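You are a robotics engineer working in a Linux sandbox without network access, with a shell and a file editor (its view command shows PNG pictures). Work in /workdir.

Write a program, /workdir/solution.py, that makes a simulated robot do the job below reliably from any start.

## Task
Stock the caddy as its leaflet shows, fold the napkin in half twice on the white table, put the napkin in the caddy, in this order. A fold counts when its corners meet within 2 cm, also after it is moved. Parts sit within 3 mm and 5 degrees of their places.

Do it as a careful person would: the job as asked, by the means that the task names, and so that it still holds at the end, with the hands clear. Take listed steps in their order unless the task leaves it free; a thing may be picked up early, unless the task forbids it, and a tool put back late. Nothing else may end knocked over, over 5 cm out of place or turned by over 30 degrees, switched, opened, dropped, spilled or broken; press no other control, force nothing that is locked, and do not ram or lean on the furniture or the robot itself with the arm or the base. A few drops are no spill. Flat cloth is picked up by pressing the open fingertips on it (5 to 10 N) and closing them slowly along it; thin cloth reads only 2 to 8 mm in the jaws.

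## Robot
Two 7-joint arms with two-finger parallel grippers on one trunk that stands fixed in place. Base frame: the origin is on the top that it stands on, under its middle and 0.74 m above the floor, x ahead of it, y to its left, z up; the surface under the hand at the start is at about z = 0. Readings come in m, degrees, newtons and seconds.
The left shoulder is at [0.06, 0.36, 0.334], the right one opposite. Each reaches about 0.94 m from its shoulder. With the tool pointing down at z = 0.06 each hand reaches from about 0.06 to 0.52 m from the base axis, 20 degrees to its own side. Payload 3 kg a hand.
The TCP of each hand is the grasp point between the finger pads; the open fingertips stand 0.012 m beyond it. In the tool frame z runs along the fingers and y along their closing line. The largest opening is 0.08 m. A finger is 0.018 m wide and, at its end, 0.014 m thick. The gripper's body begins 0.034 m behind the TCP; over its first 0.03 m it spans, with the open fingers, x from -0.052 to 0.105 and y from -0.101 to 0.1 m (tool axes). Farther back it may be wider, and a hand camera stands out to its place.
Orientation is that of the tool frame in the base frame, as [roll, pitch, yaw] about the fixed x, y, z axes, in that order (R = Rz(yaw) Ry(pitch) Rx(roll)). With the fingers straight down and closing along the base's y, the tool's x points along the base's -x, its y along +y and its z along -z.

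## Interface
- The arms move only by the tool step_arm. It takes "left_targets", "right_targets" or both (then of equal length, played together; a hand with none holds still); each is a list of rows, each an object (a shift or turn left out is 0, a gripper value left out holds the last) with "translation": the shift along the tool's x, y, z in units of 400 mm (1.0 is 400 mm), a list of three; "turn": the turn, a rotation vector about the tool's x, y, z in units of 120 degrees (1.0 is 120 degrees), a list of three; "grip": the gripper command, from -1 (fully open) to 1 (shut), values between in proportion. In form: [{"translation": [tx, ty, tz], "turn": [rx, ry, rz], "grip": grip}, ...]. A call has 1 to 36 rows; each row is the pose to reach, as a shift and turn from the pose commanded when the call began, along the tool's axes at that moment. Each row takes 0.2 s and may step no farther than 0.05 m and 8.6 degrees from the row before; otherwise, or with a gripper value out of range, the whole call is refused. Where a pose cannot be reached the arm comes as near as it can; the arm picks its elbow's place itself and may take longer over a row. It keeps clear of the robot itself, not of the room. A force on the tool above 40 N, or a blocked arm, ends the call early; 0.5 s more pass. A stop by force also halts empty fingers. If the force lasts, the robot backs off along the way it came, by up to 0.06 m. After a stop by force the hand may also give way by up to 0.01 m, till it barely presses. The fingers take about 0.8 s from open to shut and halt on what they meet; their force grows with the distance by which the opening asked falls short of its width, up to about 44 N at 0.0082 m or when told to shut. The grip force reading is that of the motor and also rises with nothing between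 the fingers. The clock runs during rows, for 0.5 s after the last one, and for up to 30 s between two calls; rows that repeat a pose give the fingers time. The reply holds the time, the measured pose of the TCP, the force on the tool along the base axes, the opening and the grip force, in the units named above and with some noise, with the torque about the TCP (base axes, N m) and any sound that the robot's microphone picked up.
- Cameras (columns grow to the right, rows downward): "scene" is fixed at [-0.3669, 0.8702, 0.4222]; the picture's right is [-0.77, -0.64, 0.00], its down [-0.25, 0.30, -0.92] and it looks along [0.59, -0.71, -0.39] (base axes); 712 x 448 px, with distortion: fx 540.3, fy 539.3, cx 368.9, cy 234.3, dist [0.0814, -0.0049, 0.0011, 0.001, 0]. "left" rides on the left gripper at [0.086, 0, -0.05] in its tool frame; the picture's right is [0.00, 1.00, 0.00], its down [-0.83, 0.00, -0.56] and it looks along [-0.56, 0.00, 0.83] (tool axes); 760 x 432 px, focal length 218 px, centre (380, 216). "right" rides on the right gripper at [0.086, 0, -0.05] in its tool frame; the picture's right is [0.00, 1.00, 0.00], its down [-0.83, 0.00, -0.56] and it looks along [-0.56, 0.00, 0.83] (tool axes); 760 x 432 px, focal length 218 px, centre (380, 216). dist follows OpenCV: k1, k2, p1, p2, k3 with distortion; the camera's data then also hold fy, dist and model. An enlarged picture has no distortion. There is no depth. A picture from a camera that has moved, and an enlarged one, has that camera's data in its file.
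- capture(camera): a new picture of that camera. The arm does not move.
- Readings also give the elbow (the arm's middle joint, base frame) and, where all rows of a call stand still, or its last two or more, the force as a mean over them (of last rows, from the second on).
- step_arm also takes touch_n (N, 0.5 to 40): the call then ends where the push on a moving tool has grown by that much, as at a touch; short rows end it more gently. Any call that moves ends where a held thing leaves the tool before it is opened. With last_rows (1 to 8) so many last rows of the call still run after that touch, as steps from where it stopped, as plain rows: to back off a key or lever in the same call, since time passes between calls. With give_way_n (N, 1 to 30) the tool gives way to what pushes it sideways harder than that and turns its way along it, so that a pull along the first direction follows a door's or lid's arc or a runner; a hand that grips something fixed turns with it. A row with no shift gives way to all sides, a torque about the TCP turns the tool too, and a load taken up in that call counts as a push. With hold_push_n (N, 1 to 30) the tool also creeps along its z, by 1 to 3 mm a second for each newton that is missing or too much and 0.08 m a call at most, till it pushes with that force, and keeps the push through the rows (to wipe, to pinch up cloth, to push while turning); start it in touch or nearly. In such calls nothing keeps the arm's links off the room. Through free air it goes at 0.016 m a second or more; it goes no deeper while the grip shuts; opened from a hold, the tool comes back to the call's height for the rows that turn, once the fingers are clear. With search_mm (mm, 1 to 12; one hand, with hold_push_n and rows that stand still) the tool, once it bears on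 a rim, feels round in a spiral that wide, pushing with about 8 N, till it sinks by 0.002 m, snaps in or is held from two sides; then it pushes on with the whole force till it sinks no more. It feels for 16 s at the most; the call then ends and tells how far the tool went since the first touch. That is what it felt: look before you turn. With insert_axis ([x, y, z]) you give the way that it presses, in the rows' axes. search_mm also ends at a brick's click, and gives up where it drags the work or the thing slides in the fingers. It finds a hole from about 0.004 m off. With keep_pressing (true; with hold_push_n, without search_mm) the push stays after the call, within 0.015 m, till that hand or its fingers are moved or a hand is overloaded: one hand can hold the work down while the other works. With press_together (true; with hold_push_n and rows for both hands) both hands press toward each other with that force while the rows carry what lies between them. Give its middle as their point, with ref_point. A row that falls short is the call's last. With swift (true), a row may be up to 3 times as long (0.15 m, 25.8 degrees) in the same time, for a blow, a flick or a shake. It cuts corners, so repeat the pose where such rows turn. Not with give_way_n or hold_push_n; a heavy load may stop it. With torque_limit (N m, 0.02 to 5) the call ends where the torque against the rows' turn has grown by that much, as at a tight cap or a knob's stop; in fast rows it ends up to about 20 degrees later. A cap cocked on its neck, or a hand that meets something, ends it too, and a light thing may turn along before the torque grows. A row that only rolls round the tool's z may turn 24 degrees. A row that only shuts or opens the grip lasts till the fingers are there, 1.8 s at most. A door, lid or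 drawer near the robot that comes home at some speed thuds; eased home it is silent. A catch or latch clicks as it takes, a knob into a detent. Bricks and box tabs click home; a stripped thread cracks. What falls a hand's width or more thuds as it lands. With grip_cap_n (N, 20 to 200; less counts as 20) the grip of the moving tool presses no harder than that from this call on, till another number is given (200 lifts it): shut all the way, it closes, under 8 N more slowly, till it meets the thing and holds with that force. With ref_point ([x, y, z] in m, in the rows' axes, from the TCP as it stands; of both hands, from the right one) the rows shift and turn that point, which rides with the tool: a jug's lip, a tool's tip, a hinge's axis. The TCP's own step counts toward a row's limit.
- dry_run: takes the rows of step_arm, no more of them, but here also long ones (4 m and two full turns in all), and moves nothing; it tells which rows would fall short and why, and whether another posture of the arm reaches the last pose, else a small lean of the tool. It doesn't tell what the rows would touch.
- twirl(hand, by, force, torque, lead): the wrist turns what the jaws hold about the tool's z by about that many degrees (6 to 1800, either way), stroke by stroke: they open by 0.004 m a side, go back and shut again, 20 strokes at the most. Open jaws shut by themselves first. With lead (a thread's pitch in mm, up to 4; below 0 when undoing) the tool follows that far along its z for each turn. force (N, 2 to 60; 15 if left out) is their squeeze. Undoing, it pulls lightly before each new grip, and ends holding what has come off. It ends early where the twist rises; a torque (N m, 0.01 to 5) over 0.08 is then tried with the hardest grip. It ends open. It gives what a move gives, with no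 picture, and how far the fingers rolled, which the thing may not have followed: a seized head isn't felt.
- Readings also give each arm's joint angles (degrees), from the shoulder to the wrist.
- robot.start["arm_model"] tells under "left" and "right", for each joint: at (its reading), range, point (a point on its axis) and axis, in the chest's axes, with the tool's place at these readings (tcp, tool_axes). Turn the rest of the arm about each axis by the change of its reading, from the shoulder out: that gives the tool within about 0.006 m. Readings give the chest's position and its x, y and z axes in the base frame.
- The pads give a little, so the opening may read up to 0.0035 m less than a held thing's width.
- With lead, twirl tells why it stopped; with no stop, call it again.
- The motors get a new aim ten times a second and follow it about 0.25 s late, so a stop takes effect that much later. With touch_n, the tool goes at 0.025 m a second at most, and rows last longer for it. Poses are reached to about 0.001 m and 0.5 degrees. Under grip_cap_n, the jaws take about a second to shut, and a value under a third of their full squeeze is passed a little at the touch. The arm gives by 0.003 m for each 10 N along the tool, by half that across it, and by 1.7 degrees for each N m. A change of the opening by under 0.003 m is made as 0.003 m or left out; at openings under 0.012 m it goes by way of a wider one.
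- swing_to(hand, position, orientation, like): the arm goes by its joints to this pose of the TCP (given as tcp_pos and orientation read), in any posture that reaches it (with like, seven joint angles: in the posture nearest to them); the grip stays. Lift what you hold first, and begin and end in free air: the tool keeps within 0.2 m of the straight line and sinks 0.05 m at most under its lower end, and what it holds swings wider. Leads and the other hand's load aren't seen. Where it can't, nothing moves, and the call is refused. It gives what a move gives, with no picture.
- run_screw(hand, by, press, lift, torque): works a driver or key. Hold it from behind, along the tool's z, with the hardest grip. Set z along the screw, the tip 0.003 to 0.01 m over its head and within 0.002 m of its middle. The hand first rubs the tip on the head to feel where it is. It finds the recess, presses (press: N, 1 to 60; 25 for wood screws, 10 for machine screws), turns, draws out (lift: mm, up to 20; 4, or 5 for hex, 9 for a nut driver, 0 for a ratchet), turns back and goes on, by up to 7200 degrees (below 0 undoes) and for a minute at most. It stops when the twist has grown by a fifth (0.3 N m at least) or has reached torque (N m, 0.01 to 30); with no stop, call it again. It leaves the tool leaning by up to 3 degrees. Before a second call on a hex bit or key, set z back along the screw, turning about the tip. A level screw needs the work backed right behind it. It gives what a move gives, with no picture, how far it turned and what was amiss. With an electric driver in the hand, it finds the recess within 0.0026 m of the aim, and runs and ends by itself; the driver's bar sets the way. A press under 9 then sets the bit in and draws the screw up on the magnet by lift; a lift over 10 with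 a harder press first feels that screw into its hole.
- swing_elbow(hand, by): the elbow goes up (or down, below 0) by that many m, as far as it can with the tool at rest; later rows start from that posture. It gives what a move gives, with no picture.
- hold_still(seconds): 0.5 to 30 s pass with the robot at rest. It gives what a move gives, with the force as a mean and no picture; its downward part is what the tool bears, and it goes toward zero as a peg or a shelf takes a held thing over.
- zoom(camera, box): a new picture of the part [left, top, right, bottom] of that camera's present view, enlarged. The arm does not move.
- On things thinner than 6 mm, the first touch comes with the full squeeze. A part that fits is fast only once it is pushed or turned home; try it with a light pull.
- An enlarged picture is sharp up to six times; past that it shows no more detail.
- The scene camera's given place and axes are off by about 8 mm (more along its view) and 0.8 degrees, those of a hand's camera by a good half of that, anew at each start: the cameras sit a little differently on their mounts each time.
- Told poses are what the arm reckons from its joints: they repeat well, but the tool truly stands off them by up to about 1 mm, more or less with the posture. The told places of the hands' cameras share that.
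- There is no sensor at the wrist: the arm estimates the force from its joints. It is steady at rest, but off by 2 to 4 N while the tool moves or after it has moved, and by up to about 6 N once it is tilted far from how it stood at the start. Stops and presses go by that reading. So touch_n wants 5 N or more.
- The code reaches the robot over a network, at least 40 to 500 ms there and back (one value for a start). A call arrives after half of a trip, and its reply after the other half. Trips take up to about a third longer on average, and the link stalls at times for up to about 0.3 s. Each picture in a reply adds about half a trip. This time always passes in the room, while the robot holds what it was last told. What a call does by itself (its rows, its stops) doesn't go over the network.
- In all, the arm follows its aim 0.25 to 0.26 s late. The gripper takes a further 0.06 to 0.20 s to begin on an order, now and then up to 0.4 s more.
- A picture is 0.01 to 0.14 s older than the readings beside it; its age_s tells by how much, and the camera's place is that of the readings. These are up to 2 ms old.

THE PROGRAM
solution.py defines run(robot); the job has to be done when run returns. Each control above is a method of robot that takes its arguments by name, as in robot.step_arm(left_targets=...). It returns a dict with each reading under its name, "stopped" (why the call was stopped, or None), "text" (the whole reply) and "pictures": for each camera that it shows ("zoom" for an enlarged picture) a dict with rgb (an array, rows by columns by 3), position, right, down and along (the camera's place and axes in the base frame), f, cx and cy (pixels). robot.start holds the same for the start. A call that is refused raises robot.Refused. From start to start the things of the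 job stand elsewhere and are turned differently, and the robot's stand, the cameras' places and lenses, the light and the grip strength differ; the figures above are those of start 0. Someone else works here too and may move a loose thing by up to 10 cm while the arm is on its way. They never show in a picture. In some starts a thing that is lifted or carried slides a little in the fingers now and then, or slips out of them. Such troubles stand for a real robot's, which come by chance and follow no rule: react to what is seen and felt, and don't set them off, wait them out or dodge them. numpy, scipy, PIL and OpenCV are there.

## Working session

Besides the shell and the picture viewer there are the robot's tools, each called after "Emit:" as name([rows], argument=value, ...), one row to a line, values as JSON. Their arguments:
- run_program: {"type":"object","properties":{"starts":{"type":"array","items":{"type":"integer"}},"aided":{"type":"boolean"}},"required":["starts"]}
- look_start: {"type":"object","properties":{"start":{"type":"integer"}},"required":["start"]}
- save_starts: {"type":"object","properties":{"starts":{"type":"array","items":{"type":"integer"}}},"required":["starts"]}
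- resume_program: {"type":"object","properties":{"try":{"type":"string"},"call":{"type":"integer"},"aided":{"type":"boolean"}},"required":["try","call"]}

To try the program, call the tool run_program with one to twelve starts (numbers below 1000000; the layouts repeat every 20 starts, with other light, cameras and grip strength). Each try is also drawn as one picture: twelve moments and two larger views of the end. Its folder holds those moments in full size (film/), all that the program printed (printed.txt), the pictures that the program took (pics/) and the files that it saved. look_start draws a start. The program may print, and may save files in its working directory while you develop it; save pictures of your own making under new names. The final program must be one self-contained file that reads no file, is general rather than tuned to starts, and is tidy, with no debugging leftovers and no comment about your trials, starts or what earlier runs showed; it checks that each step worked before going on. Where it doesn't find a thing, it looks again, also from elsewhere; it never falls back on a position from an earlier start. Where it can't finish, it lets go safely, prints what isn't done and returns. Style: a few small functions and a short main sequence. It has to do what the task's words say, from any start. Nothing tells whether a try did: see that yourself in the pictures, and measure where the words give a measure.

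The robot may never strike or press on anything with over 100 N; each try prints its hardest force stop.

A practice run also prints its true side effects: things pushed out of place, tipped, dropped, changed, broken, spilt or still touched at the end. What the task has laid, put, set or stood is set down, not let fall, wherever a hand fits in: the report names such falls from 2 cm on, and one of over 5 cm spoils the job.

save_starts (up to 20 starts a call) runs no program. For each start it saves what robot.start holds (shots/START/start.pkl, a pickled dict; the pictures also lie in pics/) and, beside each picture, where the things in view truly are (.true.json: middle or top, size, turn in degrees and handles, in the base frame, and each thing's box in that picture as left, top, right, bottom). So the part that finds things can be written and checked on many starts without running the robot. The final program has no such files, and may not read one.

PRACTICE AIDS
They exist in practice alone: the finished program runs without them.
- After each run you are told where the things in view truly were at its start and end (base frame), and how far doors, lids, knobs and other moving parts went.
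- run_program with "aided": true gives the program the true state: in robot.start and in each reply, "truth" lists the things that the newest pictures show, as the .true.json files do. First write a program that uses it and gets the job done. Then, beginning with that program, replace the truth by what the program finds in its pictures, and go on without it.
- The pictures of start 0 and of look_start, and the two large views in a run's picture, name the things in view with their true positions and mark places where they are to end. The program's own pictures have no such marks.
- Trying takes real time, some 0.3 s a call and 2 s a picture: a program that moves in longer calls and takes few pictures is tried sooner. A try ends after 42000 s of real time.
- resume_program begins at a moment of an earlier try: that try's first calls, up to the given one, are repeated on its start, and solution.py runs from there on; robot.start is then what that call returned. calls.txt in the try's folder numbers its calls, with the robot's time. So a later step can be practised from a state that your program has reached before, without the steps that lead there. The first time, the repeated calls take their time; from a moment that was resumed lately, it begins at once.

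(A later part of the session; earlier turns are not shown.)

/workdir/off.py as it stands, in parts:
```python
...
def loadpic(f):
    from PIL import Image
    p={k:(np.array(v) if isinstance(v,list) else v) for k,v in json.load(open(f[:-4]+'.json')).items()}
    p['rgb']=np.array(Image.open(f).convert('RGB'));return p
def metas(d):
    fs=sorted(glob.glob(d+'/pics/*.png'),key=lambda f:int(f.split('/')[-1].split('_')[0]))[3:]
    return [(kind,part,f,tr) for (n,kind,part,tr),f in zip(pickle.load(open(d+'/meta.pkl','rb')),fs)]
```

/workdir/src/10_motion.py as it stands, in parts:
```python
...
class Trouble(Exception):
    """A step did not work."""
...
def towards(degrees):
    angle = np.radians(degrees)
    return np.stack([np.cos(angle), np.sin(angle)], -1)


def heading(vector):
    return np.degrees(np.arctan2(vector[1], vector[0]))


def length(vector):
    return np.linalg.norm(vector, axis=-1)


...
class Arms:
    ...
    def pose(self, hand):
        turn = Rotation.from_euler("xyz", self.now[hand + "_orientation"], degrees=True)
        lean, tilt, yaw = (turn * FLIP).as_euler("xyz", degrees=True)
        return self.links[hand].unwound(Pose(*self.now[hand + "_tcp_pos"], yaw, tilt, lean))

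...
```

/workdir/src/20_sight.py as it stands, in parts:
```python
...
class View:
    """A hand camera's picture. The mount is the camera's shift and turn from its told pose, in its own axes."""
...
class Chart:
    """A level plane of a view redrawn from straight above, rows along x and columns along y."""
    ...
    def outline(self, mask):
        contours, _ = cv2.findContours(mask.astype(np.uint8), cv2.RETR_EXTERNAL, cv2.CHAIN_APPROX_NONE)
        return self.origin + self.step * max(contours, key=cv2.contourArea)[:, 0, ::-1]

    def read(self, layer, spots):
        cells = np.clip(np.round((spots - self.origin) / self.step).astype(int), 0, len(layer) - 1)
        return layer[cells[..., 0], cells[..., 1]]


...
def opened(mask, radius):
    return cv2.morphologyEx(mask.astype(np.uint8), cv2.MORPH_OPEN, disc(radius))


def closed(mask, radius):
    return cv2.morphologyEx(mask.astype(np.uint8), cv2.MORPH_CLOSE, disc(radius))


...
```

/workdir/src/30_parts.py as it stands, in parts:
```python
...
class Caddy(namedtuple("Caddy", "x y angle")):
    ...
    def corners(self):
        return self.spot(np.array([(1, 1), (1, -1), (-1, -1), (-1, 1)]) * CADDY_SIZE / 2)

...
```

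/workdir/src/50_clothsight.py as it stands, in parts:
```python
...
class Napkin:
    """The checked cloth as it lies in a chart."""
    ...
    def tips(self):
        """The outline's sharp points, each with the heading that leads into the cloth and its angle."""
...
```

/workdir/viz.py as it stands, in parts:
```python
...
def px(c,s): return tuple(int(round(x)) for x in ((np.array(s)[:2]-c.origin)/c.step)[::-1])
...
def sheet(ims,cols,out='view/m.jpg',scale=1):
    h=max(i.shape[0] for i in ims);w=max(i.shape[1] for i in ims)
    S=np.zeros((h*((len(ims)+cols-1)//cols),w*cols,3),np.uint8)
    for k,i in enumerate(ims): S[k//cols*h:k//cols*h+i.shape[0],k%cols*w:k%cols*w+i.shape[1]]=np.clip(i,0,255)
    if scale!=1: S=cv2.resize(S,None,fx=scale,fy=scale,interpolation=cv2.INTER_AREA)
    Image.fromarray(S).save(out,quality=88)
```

```bash
cd /workdir && cat exp/dev.py exp/cl.py exp/e11.py exp/e13.py exp/e8.py; cat build.sh cs.sh sh.sh pr.sh off.py viz.py mont.py
```

```text
import time, pickle
np.set_printoptions(precision=4, suppress=True, linewidth=200)
LOG=[]
_call=Arms.call
STD=('time_s','left_','right_','chest','left j','right j')
def _dbg(self,name,**kw):
    t=time.time()
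    r=_call(self,name,**kw)
    LOG.append((name,kw,{k:v for k,v in self.now.items() if k not in('pictures','arm_model')}))
    if name in('step_arm','hold_still','swing_to','swing_elbow') and VERB:
        hs=[h for h in SIDE if h+'_targets' in kw or kw.get('hand')==h] or SIDE
        extra=' | '.join(l for l in r['text'].split('\n') if not l.startswith(STD))
        opt={k:v for k,v in kw.items() if 'targets' not in k and k not in('position','orientation','like','hand','insert_axis')}
        print(f"#{len(LOG)} t={r['time_s']}",*[f"{h[0]} {self.pose(h).place} {np.round(self.pose(h)[3:]).astype(int)} F{r[h+'_ft_force']} g{self.gap(h)}/{r[h+'_grasp_force']}" for h in hs],opt or '',extra[:170])
    return r
Arms.call=_dbg
VERB=False
def dump():
    pickle.dump(LOG,open('log.pkl','wb'))
def truth(arms,name):
    return [t for t in arms.now.get('truth',[]) if t['name']==name]
def run(robot):
    t=time.time()
    try: main(Arms(robot))
    except Exception as e:
        import traceback; print('EXC',repr(e),[(f.name,f.lineno) for f in traceback.extract_tb(e.__traceback__)])
    finally:
        dump(); print('real',time.time()-t, time.strftime('%H:%M:%S')); print('.\n'*3+' '*2500)
KEYS= [(0.5487, -0.1106, 0.3148), (0.5551, -0.0698, 0.2702), (0.5526, -0.0891, 0.3403), (0.5119, -0.0772, 0.2455), (0.6273, -0.0347, 0.3399), (0.5533, -0.0859, 0.2898), (0.4854, -0.0008, 0.3099), (0.5508, -0.1007, 0.2924), (0.5492, -0.1087, 0.2578), (0.5919, -0.1164, 0.2392), (0.5491, -0.1075, 0.2732), (0.5564, -0.0925, 0.2858), (0.4851, -0.0014, 0.3195), (0.5563, -0.06, 0.2754), (0.567, -0.0413, 0.3465), (0.4853, -0.0061, 0.2427), (0.523, -0.022, 0.3162), (0.5816, -0.1031, 0.344), (0.5497, -0.1054, 0.3307), (0.55, -0.1029, 0.328)]
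def which(a):
    d=np.linalg.norm(np.array(KEYS)-a.pose('left').place,axis=1)
    return int(d.argmin()) if d.min()<0.002 else None
META=[]
def note(a,kind,part=None):
    META.append((len(LOG),kind,part,a.now.get('truth'))); pickle.dump(META,open('meta.pkl','wb'))

def P(*v): return np.array(v,float)
def nap(a):
    t=truth(a,'napkin')
    if t:
        c=np.array(t[0]['own_corners'])
        print('   napkin',t[0]['own_corners'],t[0]['lies_open'],t[0]['top_z'])
        return c
WC=P(0.39,-0.15);WV=40
def wp(v,u): return WC+v*towards(WV)+u*towards(WV+90)
def vu(p): p=np.array(p)[...,:2]-WC; return np.round(1000*np.stack([p@towards(WV),p@towards(WV+90)],-1)).astype(int).tolist()
def nap(a):
    t=truth(a,'napkin')
    if t:
        c=np.array(t[0]['own_corners'])
        print('   napkin vu',vu(c),'z',c[:,2],'open',t[0]['lies_open'],'top',t[0]['top_z'],{k:v for k,v in t[0].items() if k not in('name','centre','corners','top_z','own_corners','lies_open','box')})
        return c
def pinch(a,h,pose,w=0.035,push=6,hi=0.1):
    for k in range(3):
        a.move(h,pose.height(hi if k==0 else 0.04),pose.height(0.019),gap=w)
        a.grip([h],[w]*5+list(np.linspace(w,0,int(round(w/0.0035))+1)[1:]),hold_push_n=push)
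        a.move(h,pose.height(0.025),gap=0)
        if a.gap(h)>0.001: return True
PARK={'left':Pose(0.33,0.14,0.25,-45),'right':Pose(0.5,-0.38,0.25,0)}
LOOK=Pose(0.46,-0.15,0.3,0,30)
def top(a,park=True):
    if park:
        if a.pose('left').z<0.12: a.move('left',a.pose('left').height(0.12))
        a.swing('left',PARK['left'])
    if a.pose('right').z<0.12: a.move('right',a.pose('right').height(0.12),gap=0.08)
    a.swing('right',LOOK)
    a.call('zoom',camera='right',box=[130,40,630,324]); return nap(a)
def see(a,box=(130,30,630,314),mid=WC,reach=0.3):
    r=a.call('zoom',camera='right',box=list(box))
    return Napkin(Chart(View(r['pictures']['zoom'],a.mount),mid,reach,0.002))
def snap(t,c):
    d=length(c[:,:2]-t.spot)
    return t._replace(spot=c[d.argmin(),:2]) if d.min()<0.016 else t
def spread(a,inset=0.028,w=0.028):
    c=top(a)
    a.swing('right',Pose(0.45,-0.5,0.27,0))
    g=c[2][:2]+inset*towards(-150)
    pinch(a,'left',Pose(*g,0,-150),w)
    far,near=P(0.52,-0.23),P(0.24,0.06); d=(near-far)/length(near-far); yaw=-35
    for attempt in range(3):
        a.move('left',a.pose('left').height(0.15),Pose(*(far+0.04*d),0.48,yaw,-25))
        a.move('left',Pose(*far,0.44,yaw,-25),Pose(*(near-0.05*d),0.07,yaw),Pose(*near,0.05,yaw),speed=0.15)
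        a.swing('right',Pose(0.52,-0.2,0.25,0,30)); a.grip(['right'],[0.08])
        n=see(a,(180,60,620,310)); c=nap(a)
        tips=[t for t in n.tips() if 0.26<length(t.spot-near)<0.34]
        print([(vu(t.spot),round(t.angle),round(length(t.spot-near),3)) for t in n.tips()])
        if tips:
            t=snap(min(tips,key=lambda t:abs(t.angle-90)),c)
            if pinch(a,'right',Pose(*(t.spot+inset*towards(t.inward)),0,wrapped(t.inward,10,180)),w): break
        a.move('right',a.pose('right').height(0.15)); a.swing('right',Pose(0.45,-0.5,0.27,0))
    Y={'left':WV-90,'right':WV-90+(180 if a.pose('right').yaw>40 else 0)}
    a.travel({h:[a.pose(h).height(0.15),Pose(*wp(0,SIDE[h]*0.125),0.38,Y[h])] for h in SIDE})
    a.travel({h:[Pose(*wp(0,SIDE[h]*0.17),0.38,Y[h])] for h in SIDE},speed=0.025,touch_n=5)
    d=length(a.pose('left').spot-a.pose('right').spot)/2-0.003
    print('half',d)
    a.travel({h:[Pose(*wp(v,SIDE[h]*d),z,Y[h]) for v,z in[(0,0.38),(-0.15,0.36),(-0.14,0.28),(0.10,0.03),(0.145,0.018)]] for h in SIDE},speed=0.15)
    a.grip(SIDE,[0.035])
    return top(a)
def pinch2(a,g,w,push=6):
    a.travel({h:[p.height(0.1),p.height(0.019)] for h,p in g.items()},gap=w)
    for h in g:
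        a.grip([h],[w]*5+list(np.linspace(w,0,int(round(w/0.0035))+1)[1:]),hold_push_n=push)
        if a.gap(h)<=0.001: pinch(a,h,g[h],w+0.007,hi=0.04)
def arc(p,q,apex,n=10):
    out=[]
    for f in np.linspace(0,1,n+1)[1:]:
        s=0.5*f+0.5*(1-np.cos(np.pi*f))/2
        r=Pose(*(np.array(p)+(np.array(q)-np.array(p))*s))
        out.append(r.shifted(up=apex*np.sin(np.pi*f)))
    return out
def near(c,v,u): return c[length(c[:,:2]-wp(v,u)).argmin(),:2]
def gaps(c): print('   GAPS',{f'{i}{j}':int(1000*length(c[i]-c[j])) for i,j in combinations(range(4),2) if length(c[i]-c[j])<0.12})
def nip(a,g,w=0.05,push=8,hi=0.08):
    a.travel({h:[p.height(hi),p.height(0.019)] for h,p in g.items()},gap=w)
    a.grip(list(g),[w]*5+list(np.linspace(w,0,int(round(w/0.0035))+1)[1:]),hold_push_n=push)
def draglay(a,h,d,drop,run,z1=0.02):
    p=a.pose(h)
    return [p.height(drop+0.03).shifted(-0.02*d),p.height(drop+0.03).shifted((run-drop-0.05)*d),p.height(drop-0.02).shifted((run-drop+0.02)*d),p.height(0.035).shifted((run-0.025)*d),p.height(z1).shifted(run*d)]
def nip(a,g,w=0.05,push=8,hi=0.08):
    a.travel({h:[p.height(hi),p.height(0.019)] for h,p in g.items()},gap=w)
    wait=5
    for _ in range(5):
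        r=a.grip(list(g),[w]*wait+list(np.linspace(w,0,max(1,int(w/0.0034))+1)[1:]),hold_push_n=push)
        if not r['stopped']: break
        w=min(a.gap(h) for h in g); wait=0
    return all(a.gap(h)>0.001 for h in g)
def main(a):
    c=nap(a)
    q={k:near(c,k[0]*.16,k[1]*.16) for k in product((1,-1),repeat=2)}
    n=see(a)
    m={h:(q[1,k]+q[-1,k])/2 for h,k in SIDE.items()}
    U=m['left']-m['right'];U/=length(U);y=heading(U);V=towards(y-90)
    g={h:Pose(*(m[h]-SIDE[h]*0.022*U),0,y-180) for h in SIDE}
    a.swing('right',g['right'].height(0.14)); a.swing('left',g['left'].height(0.14))
    nip(a,g)
    for h in SIDE: a.call('capture',camera=h)
    nap(a)
    a.travel({h:draglay(a,h,V,0.15,0.09) for h in SIDE},speed=0.12)
    a.grip(SIDE,[0.04])
    c=top(a); gaps(c)
    n=see(a)
    o=np.array(truth(a,'napkin')[0]['corners']); print('outline',vu(o))
    g={'right':Pose(*o[:,:2].mean(0),0,y-90)}
    a.swing('right',g['right'].height(0.14))
    nip(a,g,0.06)
    a.call('capture',camera='right'); nap(a)
    r=draglay(a,'right',U,0.15,0.06,0.024)
    a.move('right',r[0],speed=0.12); a.call('zoom',camera='scene',box=[300,60,560,224]); nap(a)
    a.move('right',*r[1:],speed=0.12)
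    a.grip(['right'],[0.04])
    c=top(a,False); gaps(c)
def main(a):
    s=which(a)
    a.swing('left',PARK['left'])
    if s is None:
        a.swing('right',Pose(0.46,-0.42,0.3,0,30))
        stock_caddy(a); return
    a.swing('right',LOOK)
    n=see(a); note(a,'heap'); c=nap(a)
    t=min(n.tips(),key=lambda t:length(t.spot-c[2,:2])); print(n.tips())
    B=s>=5
    g=Pose(*(c[2,:2]+(0.045 if B else 0.04)*towards(t.inward)),0,t.inward+90*B)
    a.swing('right',Pose(0.5,-0.45,0.27,0))
    print('nip',nip(a,{'left':g},0.045,hi=0.12),a.gap('left'),t.inward)
    far,near=P(.51,-.22),P(.235,.065);d=(near-far)/length(near-far)
    Y=[-226,-181,-136,-91,-46,-1,44]
    for k in range(5):
        yaw=Y[(s+k*(1 if B else 2))%7]
        a.move('left',a.pose('left').height(0.12),Pose(*(far+0.04*d),0.48,yaw).leaning(130,25))
        a.move('left',Pose(*far,0.43,yaw).leaning(130,25),Pose(*(near-0.05*d),0.07,yaw),Pose(*near,0.05,yaw),speed=0.15)
        a.swing('right',Pose(0.52,-0.2,0.25,0,30))
        n=see(a,(180,40,620,290)); note(a,'cone',yaw); print('yaw',yaw,a.gap('left'),end=''); c=nap(a)
        a.swing('right',Pose(0.5,-0.45,0.27,0))
def main(a):
    s=which(a)
    c=top(a)
    a.call('zoom',camera='right',box=[240,140,440,254])
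    a.swing('right',Pose(0.45,-0.5,0.27,0))
    g=c[2][:2]+0.024*towards(-140)
    pinch(a,'left',Pose(*g,0,-140))
    c0=nap(a)
    far,near={0:((0.52,-0.22),(0.25,0.06)),1:((0.52,-0.22),(0.25,0.06)),2:((0.5,-0.25),(0.28,0.08)),3:((0.55,-0.2),(0.22,0.02))}[s]
    far,near=P(*far),P(*near); d=(near-far)/length(near-far)
    yaw={0:-50,1:-80,2:-55,3:-20}[s]
    tilt,lean=-25,0
    a.move('left',Pose(*g,0.15,-140),Pose(*(far+0.04*d),0.48,yaw,tilt,lean))
    a.call('hold_still',seconds=1)
    a.call('zoom',camera='scene',box=[300,60,560,224]); nap(a)
    a.move('left',Pose(*far,0.44,yaw,tilt),Pose(*(near-0.05*d),0.07,yaw),Pose(*near,0.05,yaw),speed=0.15)
    a.swing('right',Pose(0.54,-0.2,0.25,0,30))
    a.call('zoom',camera='right',box=[230,90,580,289]); c=nap(a)
    axis=c[2][:2]-c[0][:2]; axis/=length(axis); n=P(-axis[1],axis[0])
    k=max((1,3),key=lambda k:abs((c[k][:2]-c[0][:2])@n))
    side=np.sign((c[k][:2]-c[0][:2])@n)
    bis=axis*0.6-side*n*0.8
    print('corner',k,side)
    yaw=wrapped(heading(bis),10,180)
    pinch(a,'right',Pose(*(c[k][:2]+0.024*bis),0,yaw))
    a.call('capture',camera='right'); nap(a)
    Y={'left':WV-90,'right':WV-90+(180 if yaw>40 else 0)}
    a.travel({h:[a.pose(h).height(0.15),Pose(*wp(0,SIDE[h]*0.125),0.38,Y[h])] for h in SIDE})
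    a.travel({h:[Pose(*wp(0,SIDE[h]*0.17),0.38,Y[h])] for h in SIDE},speed=0.025,touch_n=5)
    d=length(a.pose('left').spot-a.pose('right').spot)/2-0.005
    print('half',d)
    a.call('zoom',camera='scene',box=[300,60,560,224]); nap(a)
    a.travel({h:[Pose(*wp(v,SIDE[h]*d),z,Y[h]) for v,z in[(0,0.38),(-0.15,0.36),(-0.14,0.28),(0.10,0.03),(0.145,0.018)]] for h in SIDE},speed=0.15)
    a.grip(SIDE,[0.035])
    top(a)
    a.call('zoom',camera='right',box=[300,130,460,221])
#!/bin/bash
cat src/[0-8]*.py exp/dev.py "$@" > solution.py && python3 -m py_compile solution.py && date
#!/bin/bash
C=400 ./sh.sh "$@" | grep -E -v "^#" --line-buffered -c >/dev/null
C=400 ./sh.sh "$@" | awk '!/^#/ || /hold_push|stopped|reach/' | sed -E "s/F\[[^]]*\]//g; s/ +/ /g; s/\{\}//; s/\{'hold_push_n': ([0-9]+)\}/P\1/; s/; the commanded.*//; s/np.float64//g" | cut -c1-${X:-200}
#!/bin/bash
W=600 ./pr.sh "$@" | sed -E "s/o\[[^]]*\] //g; s/stopped in row ([0-9]+) \((left|right) hand\): the force on the tool changed by as much.*/TOUCH/; s/, 'insert_axis': \[[^]]*\]//; s/stops so far: [0-9]+, the hardest at [0-9]+ N//" | cut -c1-${C:-260}
#!/bin/bash
for d in "$@"; do if [ -d runs/$d ]; then L=runs/$d/printed.txt; else L=$(ls runs/$d*/printed.txt); fi; for f in $L; do echo "== $f"; grep -v '^[. ]*$' $f | cut -c1-${W:-280}; done; done
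import glob,pickle,json,sys,time
for f in sorted(glob.glob('src/[0-8]*.py')): exec(compile(open(f).read(),f,'exec'))
np.set_printoptions(precision=2,suppress=True,linewidth=200)
START=pickle.load(open('shots/0/start.pkl','rb'))
LK={h:Linkage(h,START) for h in SIDE}
def loadpic(f):
    from PIL import Image
    p={k:(np.array(v) if isinstance(v,list) else v) for k,v in json.load(open(f[:-4]+'.json')).items()}
    p['rgb']=np.array(Image.open(f).convert('RGB'));return p
def metas(d):
    fs=sorted(glob.glob(d+'/pics/*.png'),key=lambda f:int(f.split('/')[-1].split('_')[0]))[3:]
    return [(kind,part,f,tr) for (n,kind,part,tr),f in zip(pickle.load(open(d+'/meta.pkl','rb')),fs)]
from off import *
from PIL import Image
def px(c,s): return tuple(int(round(x)) for x in ((np.array(s)[:2]-c.origin)/c.step)[::-1])
def drawnap(n,label=''):
    c=n.chart; im=np.ascontiguousarray(c.rgb.astype(np.uint8))
    cv2.polylines(im,[np.array([px(c,s) for s in n.outline])],True,(0,160,0),1)
    for t in n.tips():
        cv2.line(im,px(c,t.spot),px(c,t.spot+0.03*towards(t.inward)),(0,0,255),2)
        cv2.putText(im,'%d'%t.angle,px(c,t.spot),0,0.45,(0,0,0),1)
    cv2.putText(im,label,(3,14),0,0.45,(0,0,255),1)
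    return im
def sheet(ims,cols,out='view/m.jpg',scale=1):
    h=max(i.shape[0] for i in ims);w=max(i.shape[1] for i in ims)
    S=np.zeros((h*((len(ims)+cols-1)//cols),w*cols,3),np.uint8)
    for k,i in enumerate(ims): S[k//cols*h:k//cols*h+i.shape[0],k%cols*w:k%cols*w+i.shape[1]]=np.clip(i,0,255)
    if scale!=1: S=cv2.resize(S,None,fx=scale,fy=scale,interpolation=cv2.INTER_AREA)
    Image.fromarray(S).save(out,quality=88)
import sys,glob
from PIL import Image, ImageDraw
def mont(files,out,cols=2,W=760,rot=0):
    ims=[Image.open(f).convert('RGB') for f in files]
    H=max(int(W*i.height/i.width) for i in ims)
    rows=(len(ims)+cols-1)//cols
    im=Image.new('RGB',(W*cols,H*rows))
    for k,(i,f) in enumerate(zip(ims,files)):
        j=i.resize((W,int(W*i.height/i.width)),Image.LANCZOS).rotate(rot)
        ImageDraw.Draw(j).text((3,3),f.split('/')[-1],fill=(0,255,0))
        im.paste(j,((k%cols)*W,(k//cols)*H))
    im.save(out,quality=90)
if __name__=='__main__':
    mont(sys.argv[3:],'view/m.jpg',int(sys.argv[1]),int(sys.argv[2]))
```

```bash
cd /workdir && cat > /tmp/a.py <<'E'
from viz import *
m=metas('runs/016_start0')
k,p,f,tr=m[0]
v=View(loadpic(f),np.zeros(6))
n=Napkin(Chart(v,(0.43,-0.24),0.17,0.005,0.001))
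c=Chart(v,(0.43,-0.24),0.17,0.005,0.0005)
im=np.ascontiguousarray(c.rgb.astype(np.uint8))
t=[t for t in tr if t['name']=='napkin'][0]; print(t)
for i,q in enumerate(t['own_corners']):
    cv2.circle(im,px(c,q),4,(0,0,255),1); cv2.putText(im,str(i),px(c,q),0,0.6,(0,0,255),2)
print(n.tips())
sheet([im],1)
E
python3 - < /tmp/a.py
```

```text
{'name': 'napkin', 'centre': [0.411, -0.239, 0.024], 'corners': [[0.364, -0.354, 0.004], [0.427, -0.335, 0.037], [0.502, -0.132, 0.001], [0.403, -0.113, 0.015]], 'top_z': 0.069, 'own_corners': [[0.364, -0.354, 0.004], [0.411, -0.261, 0.001], [0.502, -0.132, 0.001], [0.342, -0.228, 0.006]], 'lies_open': 0.22}
[Tip(spot=array([ 0.36, -0.36]), inward=np.float64(52.610133317521424), angle=np.float64(68.33333333333334)), Tip(spot=array([ 0.5 , -0.14]), inward=np.float64(-155.55106476829377), angle=np.float64(86.66666666666666)), Tip(spot=array([ 0.4 , -0.11]), inward=np.float64(-61.099406674535096), angle=np.float64(86.66666666666666)), Tip(spot=array([ 0.43, -0.37]), inward=np.float64(104.20992900939675), angle=np.float64(91.66666666666667)), Tip(spot=array([ 0.33, -0.22]), inward=np.float64(4.718651617612119), angle=np.float64(100.0)), Tip(spot=array([ 0.46, -0.31]), inward=np.float64(164.46398471522605), angle=np.float64(131.66666666666669))]
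```

View /workdir/view/m.jpg

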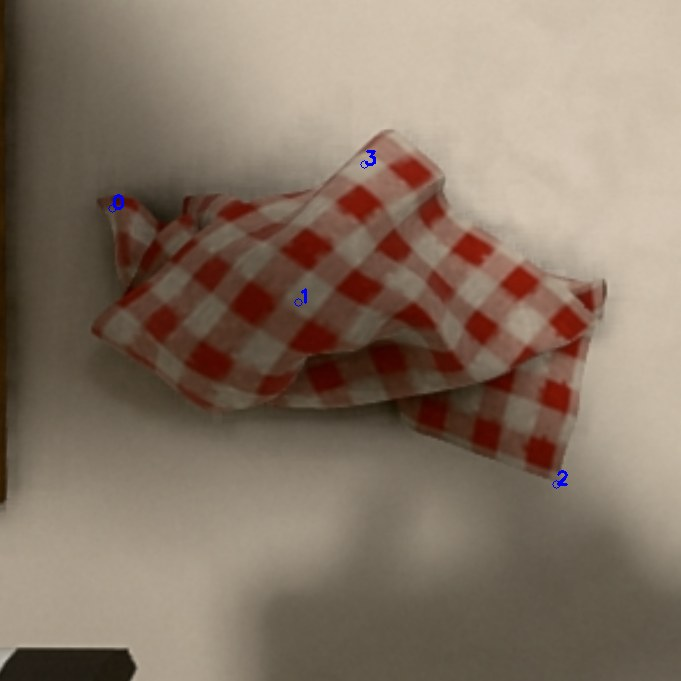

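```bash
cd /workdir && ls runs/013*/pics runs/008_start3/pics | head -60; X=260 ./cs.sh 013 | head -50
```

```text
runs/008_start3/pics:
000_left.json
000_left.png
000_right.json
000_right.png
000_scene.json
000_scene.png
004_zoom.json
004_zoom.png
005_zoom.json
005_zoom.png
015_zoom.json
015_zoom.png
019_zoom.json
019_zoom.png
029_right.json
029_right.png
033_zoom.json
033_zoom.png
042_zoom.json
042_zoom.png
043_zoom.json
043_zoom.png

runs/013_start3/pics:
045_zoom.json
045_zoom.png
046_zoom.json
046_zoom.png
053_left.json
053_left.png
054_right.json
054_right.png
063_zoom.json
063_zoom.png
064_zoom.json
064_zoom.png
070_right.json
070_right.png
072_zoom.json
072_zoom.png
078_zoom.json
078_zoom.png
== runs/013_start3/printed.txt
 napkin vu [[-133, -197], [177, -160], [166, 156], [-150, 134]] z [0.011 0.001 0.006 0.001] open 0.92 top 0.023 
#5 t=90.2 l [ 0.3177 -0.0517 0.0142] [-48 0 0] g0.0021/44.3 r [ 0.5081 -0.2555 0.0136] [-48 0 0] g0.0021/44.3 P8 
 napkin vu [[-116, -197], [173, -167], [150, 163], [-133, 135]] z [0.012 0.001 0.004 0.001] open 0.86 top 0.021 
 napkin vu [[-37, -190], [-37, -179], [-50, 153], [-50, 143]] z [0.011 0.001 0.001 0.001] open 0.51 top 0.015 
 GAPS {'01': 14, '23': 9}
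outline [[-50, 153], [-37, -190], [124, -177], [109, 152]]
#18 t=117.8 r [ 0.4286 -0.1388 0.0145] [43 0 0] g0.0025/43.8 P8 
 napkin vu [[-35, -173], [-37, -165], [-43, 132], [-38, 114]] z [0.012 0.001 0.001 0.004] open 0.43 top 0.026 
 napkin vu [[-50, -53], [-35, -40], [-37, -20], [-15, -23]] z [0.017 0.013 0.009 0.017] open 0.08 top 0.182 
 napkin vu [[-49, -111], [-37, -109], [-39, -108], [-21, -89]] z [0.009 0.001 0.001 0.001] open 0.25 top 0.035 
 GAPS {'01': 14, '02': 12, '03': 35, '12': 2, '13': 25, '23': 26}
real 367.1084318161011 13:31:20
```

```bash
cd /workdir && cat > /tmp/a.py <<'E'
from viz import *
ims=[]
for f,r in (('045',0.27),('063',0.2),('078',0.16)):
    v=View(loadpic(f'runs/013_start3/pics/{f}_zoom.png'),np.zeros(6))
    n=Napkin(Chart(v,(0.4,-0.15),0.3,0.002,0.001))
    c=Chart(v,n.middle,r,0.002,r/260)
    ims.append(c.rgb)
sheet(ims,3)
E
python3 - < /tmp/a.py
```

```text
(no output)
```

View /workdir/view/m.jpg

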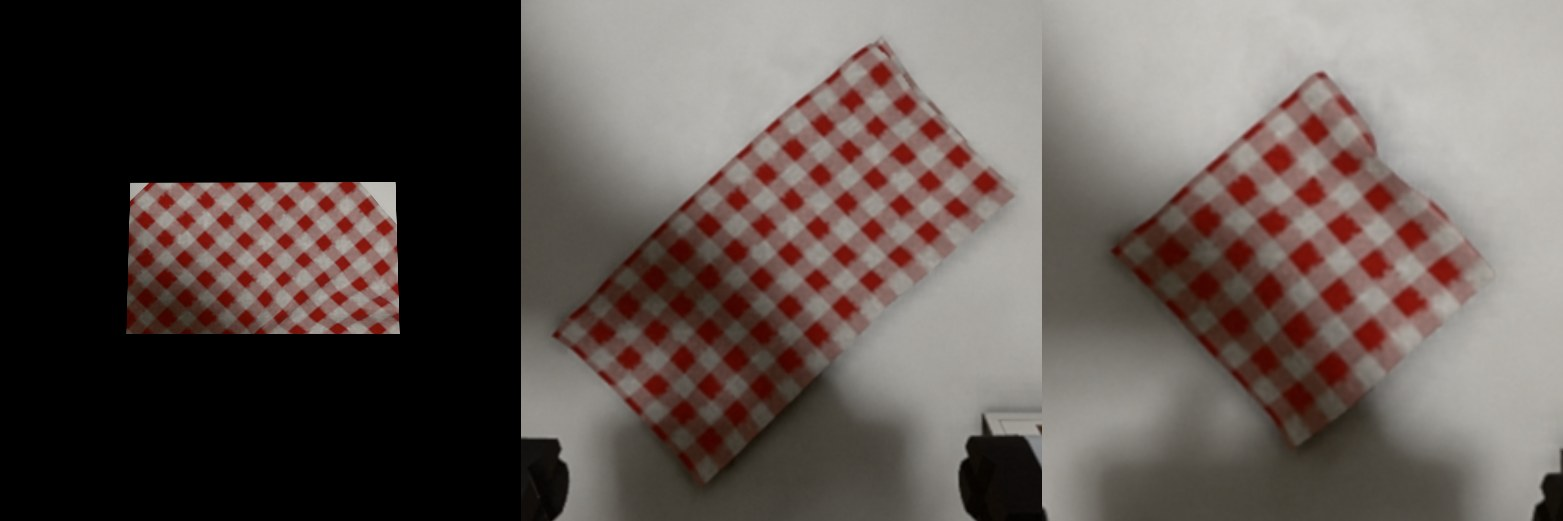

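```bash
cd /workdir
cat > src/50_clothsight.py <<'E'


# ---------------------------------------------------------------- seeing the napkin

CLOTH, CHECKS = 0.33, 0.03
Tip = namedtuple("Tip", "spot inward angle weave")


class Napkin:
    """The checked cloth as it lies in a chart."""

    def __init__(self, chart):
        red, yellow, _ = np.moveaxis(chart.shades, 2, 0)
        self.chart, self.dye = chart, red - 0.6 * np.maximum(yellow, 0)
        patches, count = ndimage.label(closed(opened(self.dye > 0.09, 1), 10))
        checks = ndimage.sum_labels(self.dye > 0.5, patches, np.arange(count + 1))
        if checks[1:].max(initial=0) < 1000:
            raise Trouble("the napkin is not in sight")
        self.mask = ndimage.binary_fill_holes(patches == 1 + checks[1:].argmax())
        self.outline = chart.outline(self.mask)
        self.area = self.mask.sum() * chart.step ** 2
        self.middle = chart.grid[self.mask].mean(0)

    def tips(self):
        """The outline's sharp points."""
        around = towards(np.arange(0, 360, 5)) * np.array([0.02, 0.028, 0.036])[:, None, None]
        covered = self.chart.read(self.mask, self.outline[:, None, None] + around)
        angles = 360 * covered.mean((1, 2))
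        tips = []
        for index in np.argsort(angles):
            spot = self.outline[index]
            if angles[index] < 150 and all(length(spot - tip.spot) > 0.03 for tip in tips):
                tips.append(self.tip(spot, heading(around[covered[index]].sum(0)), angles[index]))
        return tips

    def tip(self, spot, inward, angle):
        """The weave tells how well the checks run along both edges, as they do at one of the cloth's own corners."""
        near = self.mask & (length(self.chart.grid - spot) < 0.065)
        spots, shade = self.chart.grid[near], self.chart.logs[near][:, 1]
        bearings = inward + np.arange(-12, 13)
        waves = [np.exp(2j * np.pi / CHECKS * spots @ towards(bearings + side).T) for side in (45, -45)]
        weaves = np.abs((shade - shade.mean()) @ waves).min(0) / (len(shade) * shade.std())
        return Tip(spot, bearings[weaves.argmax()], angle, weaves.max())

    def bears(self, pose, width):
        """How much of the worse placed fingertip would stand on cloth."""
        along, across = np.meshgrid(np.linspace(-0.008, 0.008, 5), width / 2 + np.linspace(0.001, 0.013, 5))
        pad = along[..., None] * towards(pose.yaw) + across[..., None] * towards(pose.yaw + 90)
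        return min(self.chart.read(self.mask, pose.spot + side * pad).mean() for side in (1, -1))
E
cat > /tmp/a.py <<'E'
from viz import *
T=[];F=[]
for s in range(4):
  for k,p,f,tr in metas(f'runs/016_start{s}'):
    v=View(loadpic(f),np.zeros(6))
    t0=time.time()
    n=Napkin(Chart(v,(0.39,-0.15),0.3,0.002,0.001))
    c=np.array([t for t in tr if t['name']=='napkin'][0]['own_corners'])
    for t in n.tips():
        if k=='cone' and length(t.spot-(.235,.065))<0.2: continue
        d=length(c[:,:2]-t.spot).min()
        (T if d<0.018 else F).append((round(t.angle),round(float(t.weave),2),int(d*1000),int(1000*length(t.spot-(.235,.065))) if k=='cone' else 0))
print(time.time()-t0)
print(sorted(T,key=lambda x:x[1]));print(sorted(F,key=lambda x:x[1]))
E
python3 - < /tmp/a.py
```

```text
0.11959314346313477
[(68, 0.1, 9, 0), (70, 0.11, 2, 0), (67, 0.13, 9, 0), (73, 0.14, 3, 0), (97, 0.18, 1, 274), (103, 0.19, 8, 260), (105, 0.2, 7, 261), (85, 0.21, 4, 404), (88, 0.23, 7, 0), (88, 0.24, 13, 325), (87, 0.24, 7, 428), (95, 0.25, 4, 379), (88, 0.25, 4, 0), (88, 0.25, 12, 0), (88, 0.27, 4, 0), (77, 0.28, 2, 407), (102, 0.3, 17, 0), (85, 0.3, 7, 367), (102, 0.31, 11, 0), (102, 0.32, 12, 0), (87, 0.34, 5, 359), (132, 0.34, 10, 202), (95, 0.36, 5, 371), (88, 0.37, 4, 378), (78, 0.38, 8, 384), (73, 0.38, 5, 340), (103, 0.38, 3, 238), (103, 0.39, 9, 272), (85, 0.39, 3, 377), (87, 0.4, 6, 365), (93, 0.4, 6, 361), (92, 0.41, 2, 387), (93, 0.41, 4, 406)]
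[(107, 0.06, 49, 240), (140, 0.08, 39, 344), (140, 0.08, 58, 213), (148, 0.09, 80, 305), (148, 0.1, 22, 366), (148, 0.1, 44, 204), (137, 0.1, 35, 335), (122, 0.11, 64, 340), (137, 0.11, 32, 0), (120, 0.11, 28, 384), (138, 0.12, 35, 0), (122, 0.12, 19, 216), (140, 0.12, 43, 0), (137, 0.12, 29, 381), (143, 0.13, 37, 0), (143, 0.15, 100, 261), (148, 0.16, 40, 232), (85, 0.17, 100, 0), (132, 0.19, 73, 0), (130, 0.19, 88, 252), (88, 0.19, 98, 0), (112, 0.2, 29, 360), (138, 0.2, 71, 240), (87, 0.2, 95, 0), (88, 0.21, 90, 0), (125, 0.21, 42, 365), (137, 0.21, 69, 0), (118, 0.22, 36, 410), (135, 0.24, 74, 0), (130, 0.24, 66, 0), (135, 0.24, 23, 376), (145, 0.24, 57, 255), (138, 0.25, 72, 330), (93, 0.26, 64, 0), (103, 0.26, 71, 220), (127, 0.27, 104, 273), (127, 0.27, 109, 295), (122, 0.27, 33, 367), (132, 0.29, 79, 298), (127, 0.3, 55, 370), (127, 0.3, 77, 228), (145, 0.3, 31, 311), (132, 0.31, 51, 265), (132, 0.31, 96, 287), (98, 0.31, 62, 0), (98, 0.32, 68, 0), (95, 0.32, 67, 0), (102, 0.35, 18, 0), (123, 0.36, 53, 333), (97, 0.36, 19, 280), (118, 0.37, 79, 283), (123, 0.38, 96, 252), (125, 0.38, 63, 350), (147, 0.39, 73, 204), (125, 0.39, 137, 322), (93, 0.4, 31, 359), (80, 0.41, 20, 394)]
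```

```bash
cd /workdir && cat > /tmp/a.py <<'E'
from viz import *
import inspect
src=open('src/50_clothsight.py').read()
for R in (0.045,0.055):
  exec(src.replace('0.065',str(R)))
  print('R',R)
  for s in range(6):
    try: m=metas(f'runs/016_start{s}')
    except Exception: continue
    k,p,f,tr=m[0]
    v=View(loadpic(f),np.zeros(6))
    n=Napkin(Chart(v,(0.39,-0.15),0.3,0.002,0.001))
    c=np.array([t for t in tr if t['name']=='napkin'][0]['own_corners'])
    print([(np.round(t.spot,2).tolist(),round(t.inward),round(t.angle),round(float(t.weave),2)) for t in sorted(n.tips(),key=lambda t:-t.weave) if t.angle<110][:4])
E
python3 - < /tmp/a.py
```

```text
R 0.045
[([0.5, -0.13], -152, 88, 0.41), ([0.33, -0.22], -6, 102, 0.37), ([0.43, -0.37], 93, 93, 0.33), ([0.4, -0.11], -74, 85, 0.22)]
[([0.5, -0.14], -150, 88, 0.39), ([0.34, -0.22], -8, 102, 0.36), ([0.43, -0.36], 93, 98, 0.31), ([0.41, -0.11], -77, 88, 0.3)]
[([0.5, -0.13], -151, 88, 0.39), ([0.34, -0.21], -6, 102, 0.36), ([0.43, -0.35], 94, 95, 0.33), ([0.41, -0.11], -75, 87, 0.26)]
[([0.5, -0.14], -149, 88, 0.4), ([0.33, -0.22], -6, 102, 0.36), ([0.43, -0.36], 99, 98, 0.32), ([0.4, -0.11], -74, 88, 0.27)]
[([0.5, -0.14], -151, 88, 0.39), ([0.33, -0.21], -9, 98, 0.36), ([0.43, -0.35], 95, 97, 0.3), ([0.41, -0.11], -73, 87, 0.26)]
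R 0.055
[([0.5, -0.13], -151, 88, 0.35), ([0.33, -0.22], -6, 102, 0.34), ([0.43, -0.37], 100, 93, 0.27), ([0.4, -0.11], -74, 85, 0.25)]
[([0.5, -0.14], -152, 88, 0.31), ([0.34, -0.22], -8, 102, 0.29), ([0.43, -0.36], 93, 98, 0.29), ([0.41, -0.11], -73, 88, 0.27)]
[([0.5, -0.13], -153, 88, 0.3), ([0.43, -0.35], 94, 95, 0.29), ([0.34, -0.21], -6, 102, 0.29), ([0.41, -0.11], -75, 87, 0.28)]
[([0.5, -0.14], -153, 88, 0.32), ([0.33, -0.22], -6, 102, 0.3), ([0.43, -0.36], 93, 98, 0.29), ([0.4, -0.11], -74, 88, 0.28)]
[([0.5, -0.14], -154, 88, 0.32), ([0.33, -0.21], -7, 98, 0.28), ([0.43, -0.35], 95, 97, 0.27), ([0.41, -0.11], -73, 87, 0.26)]
```

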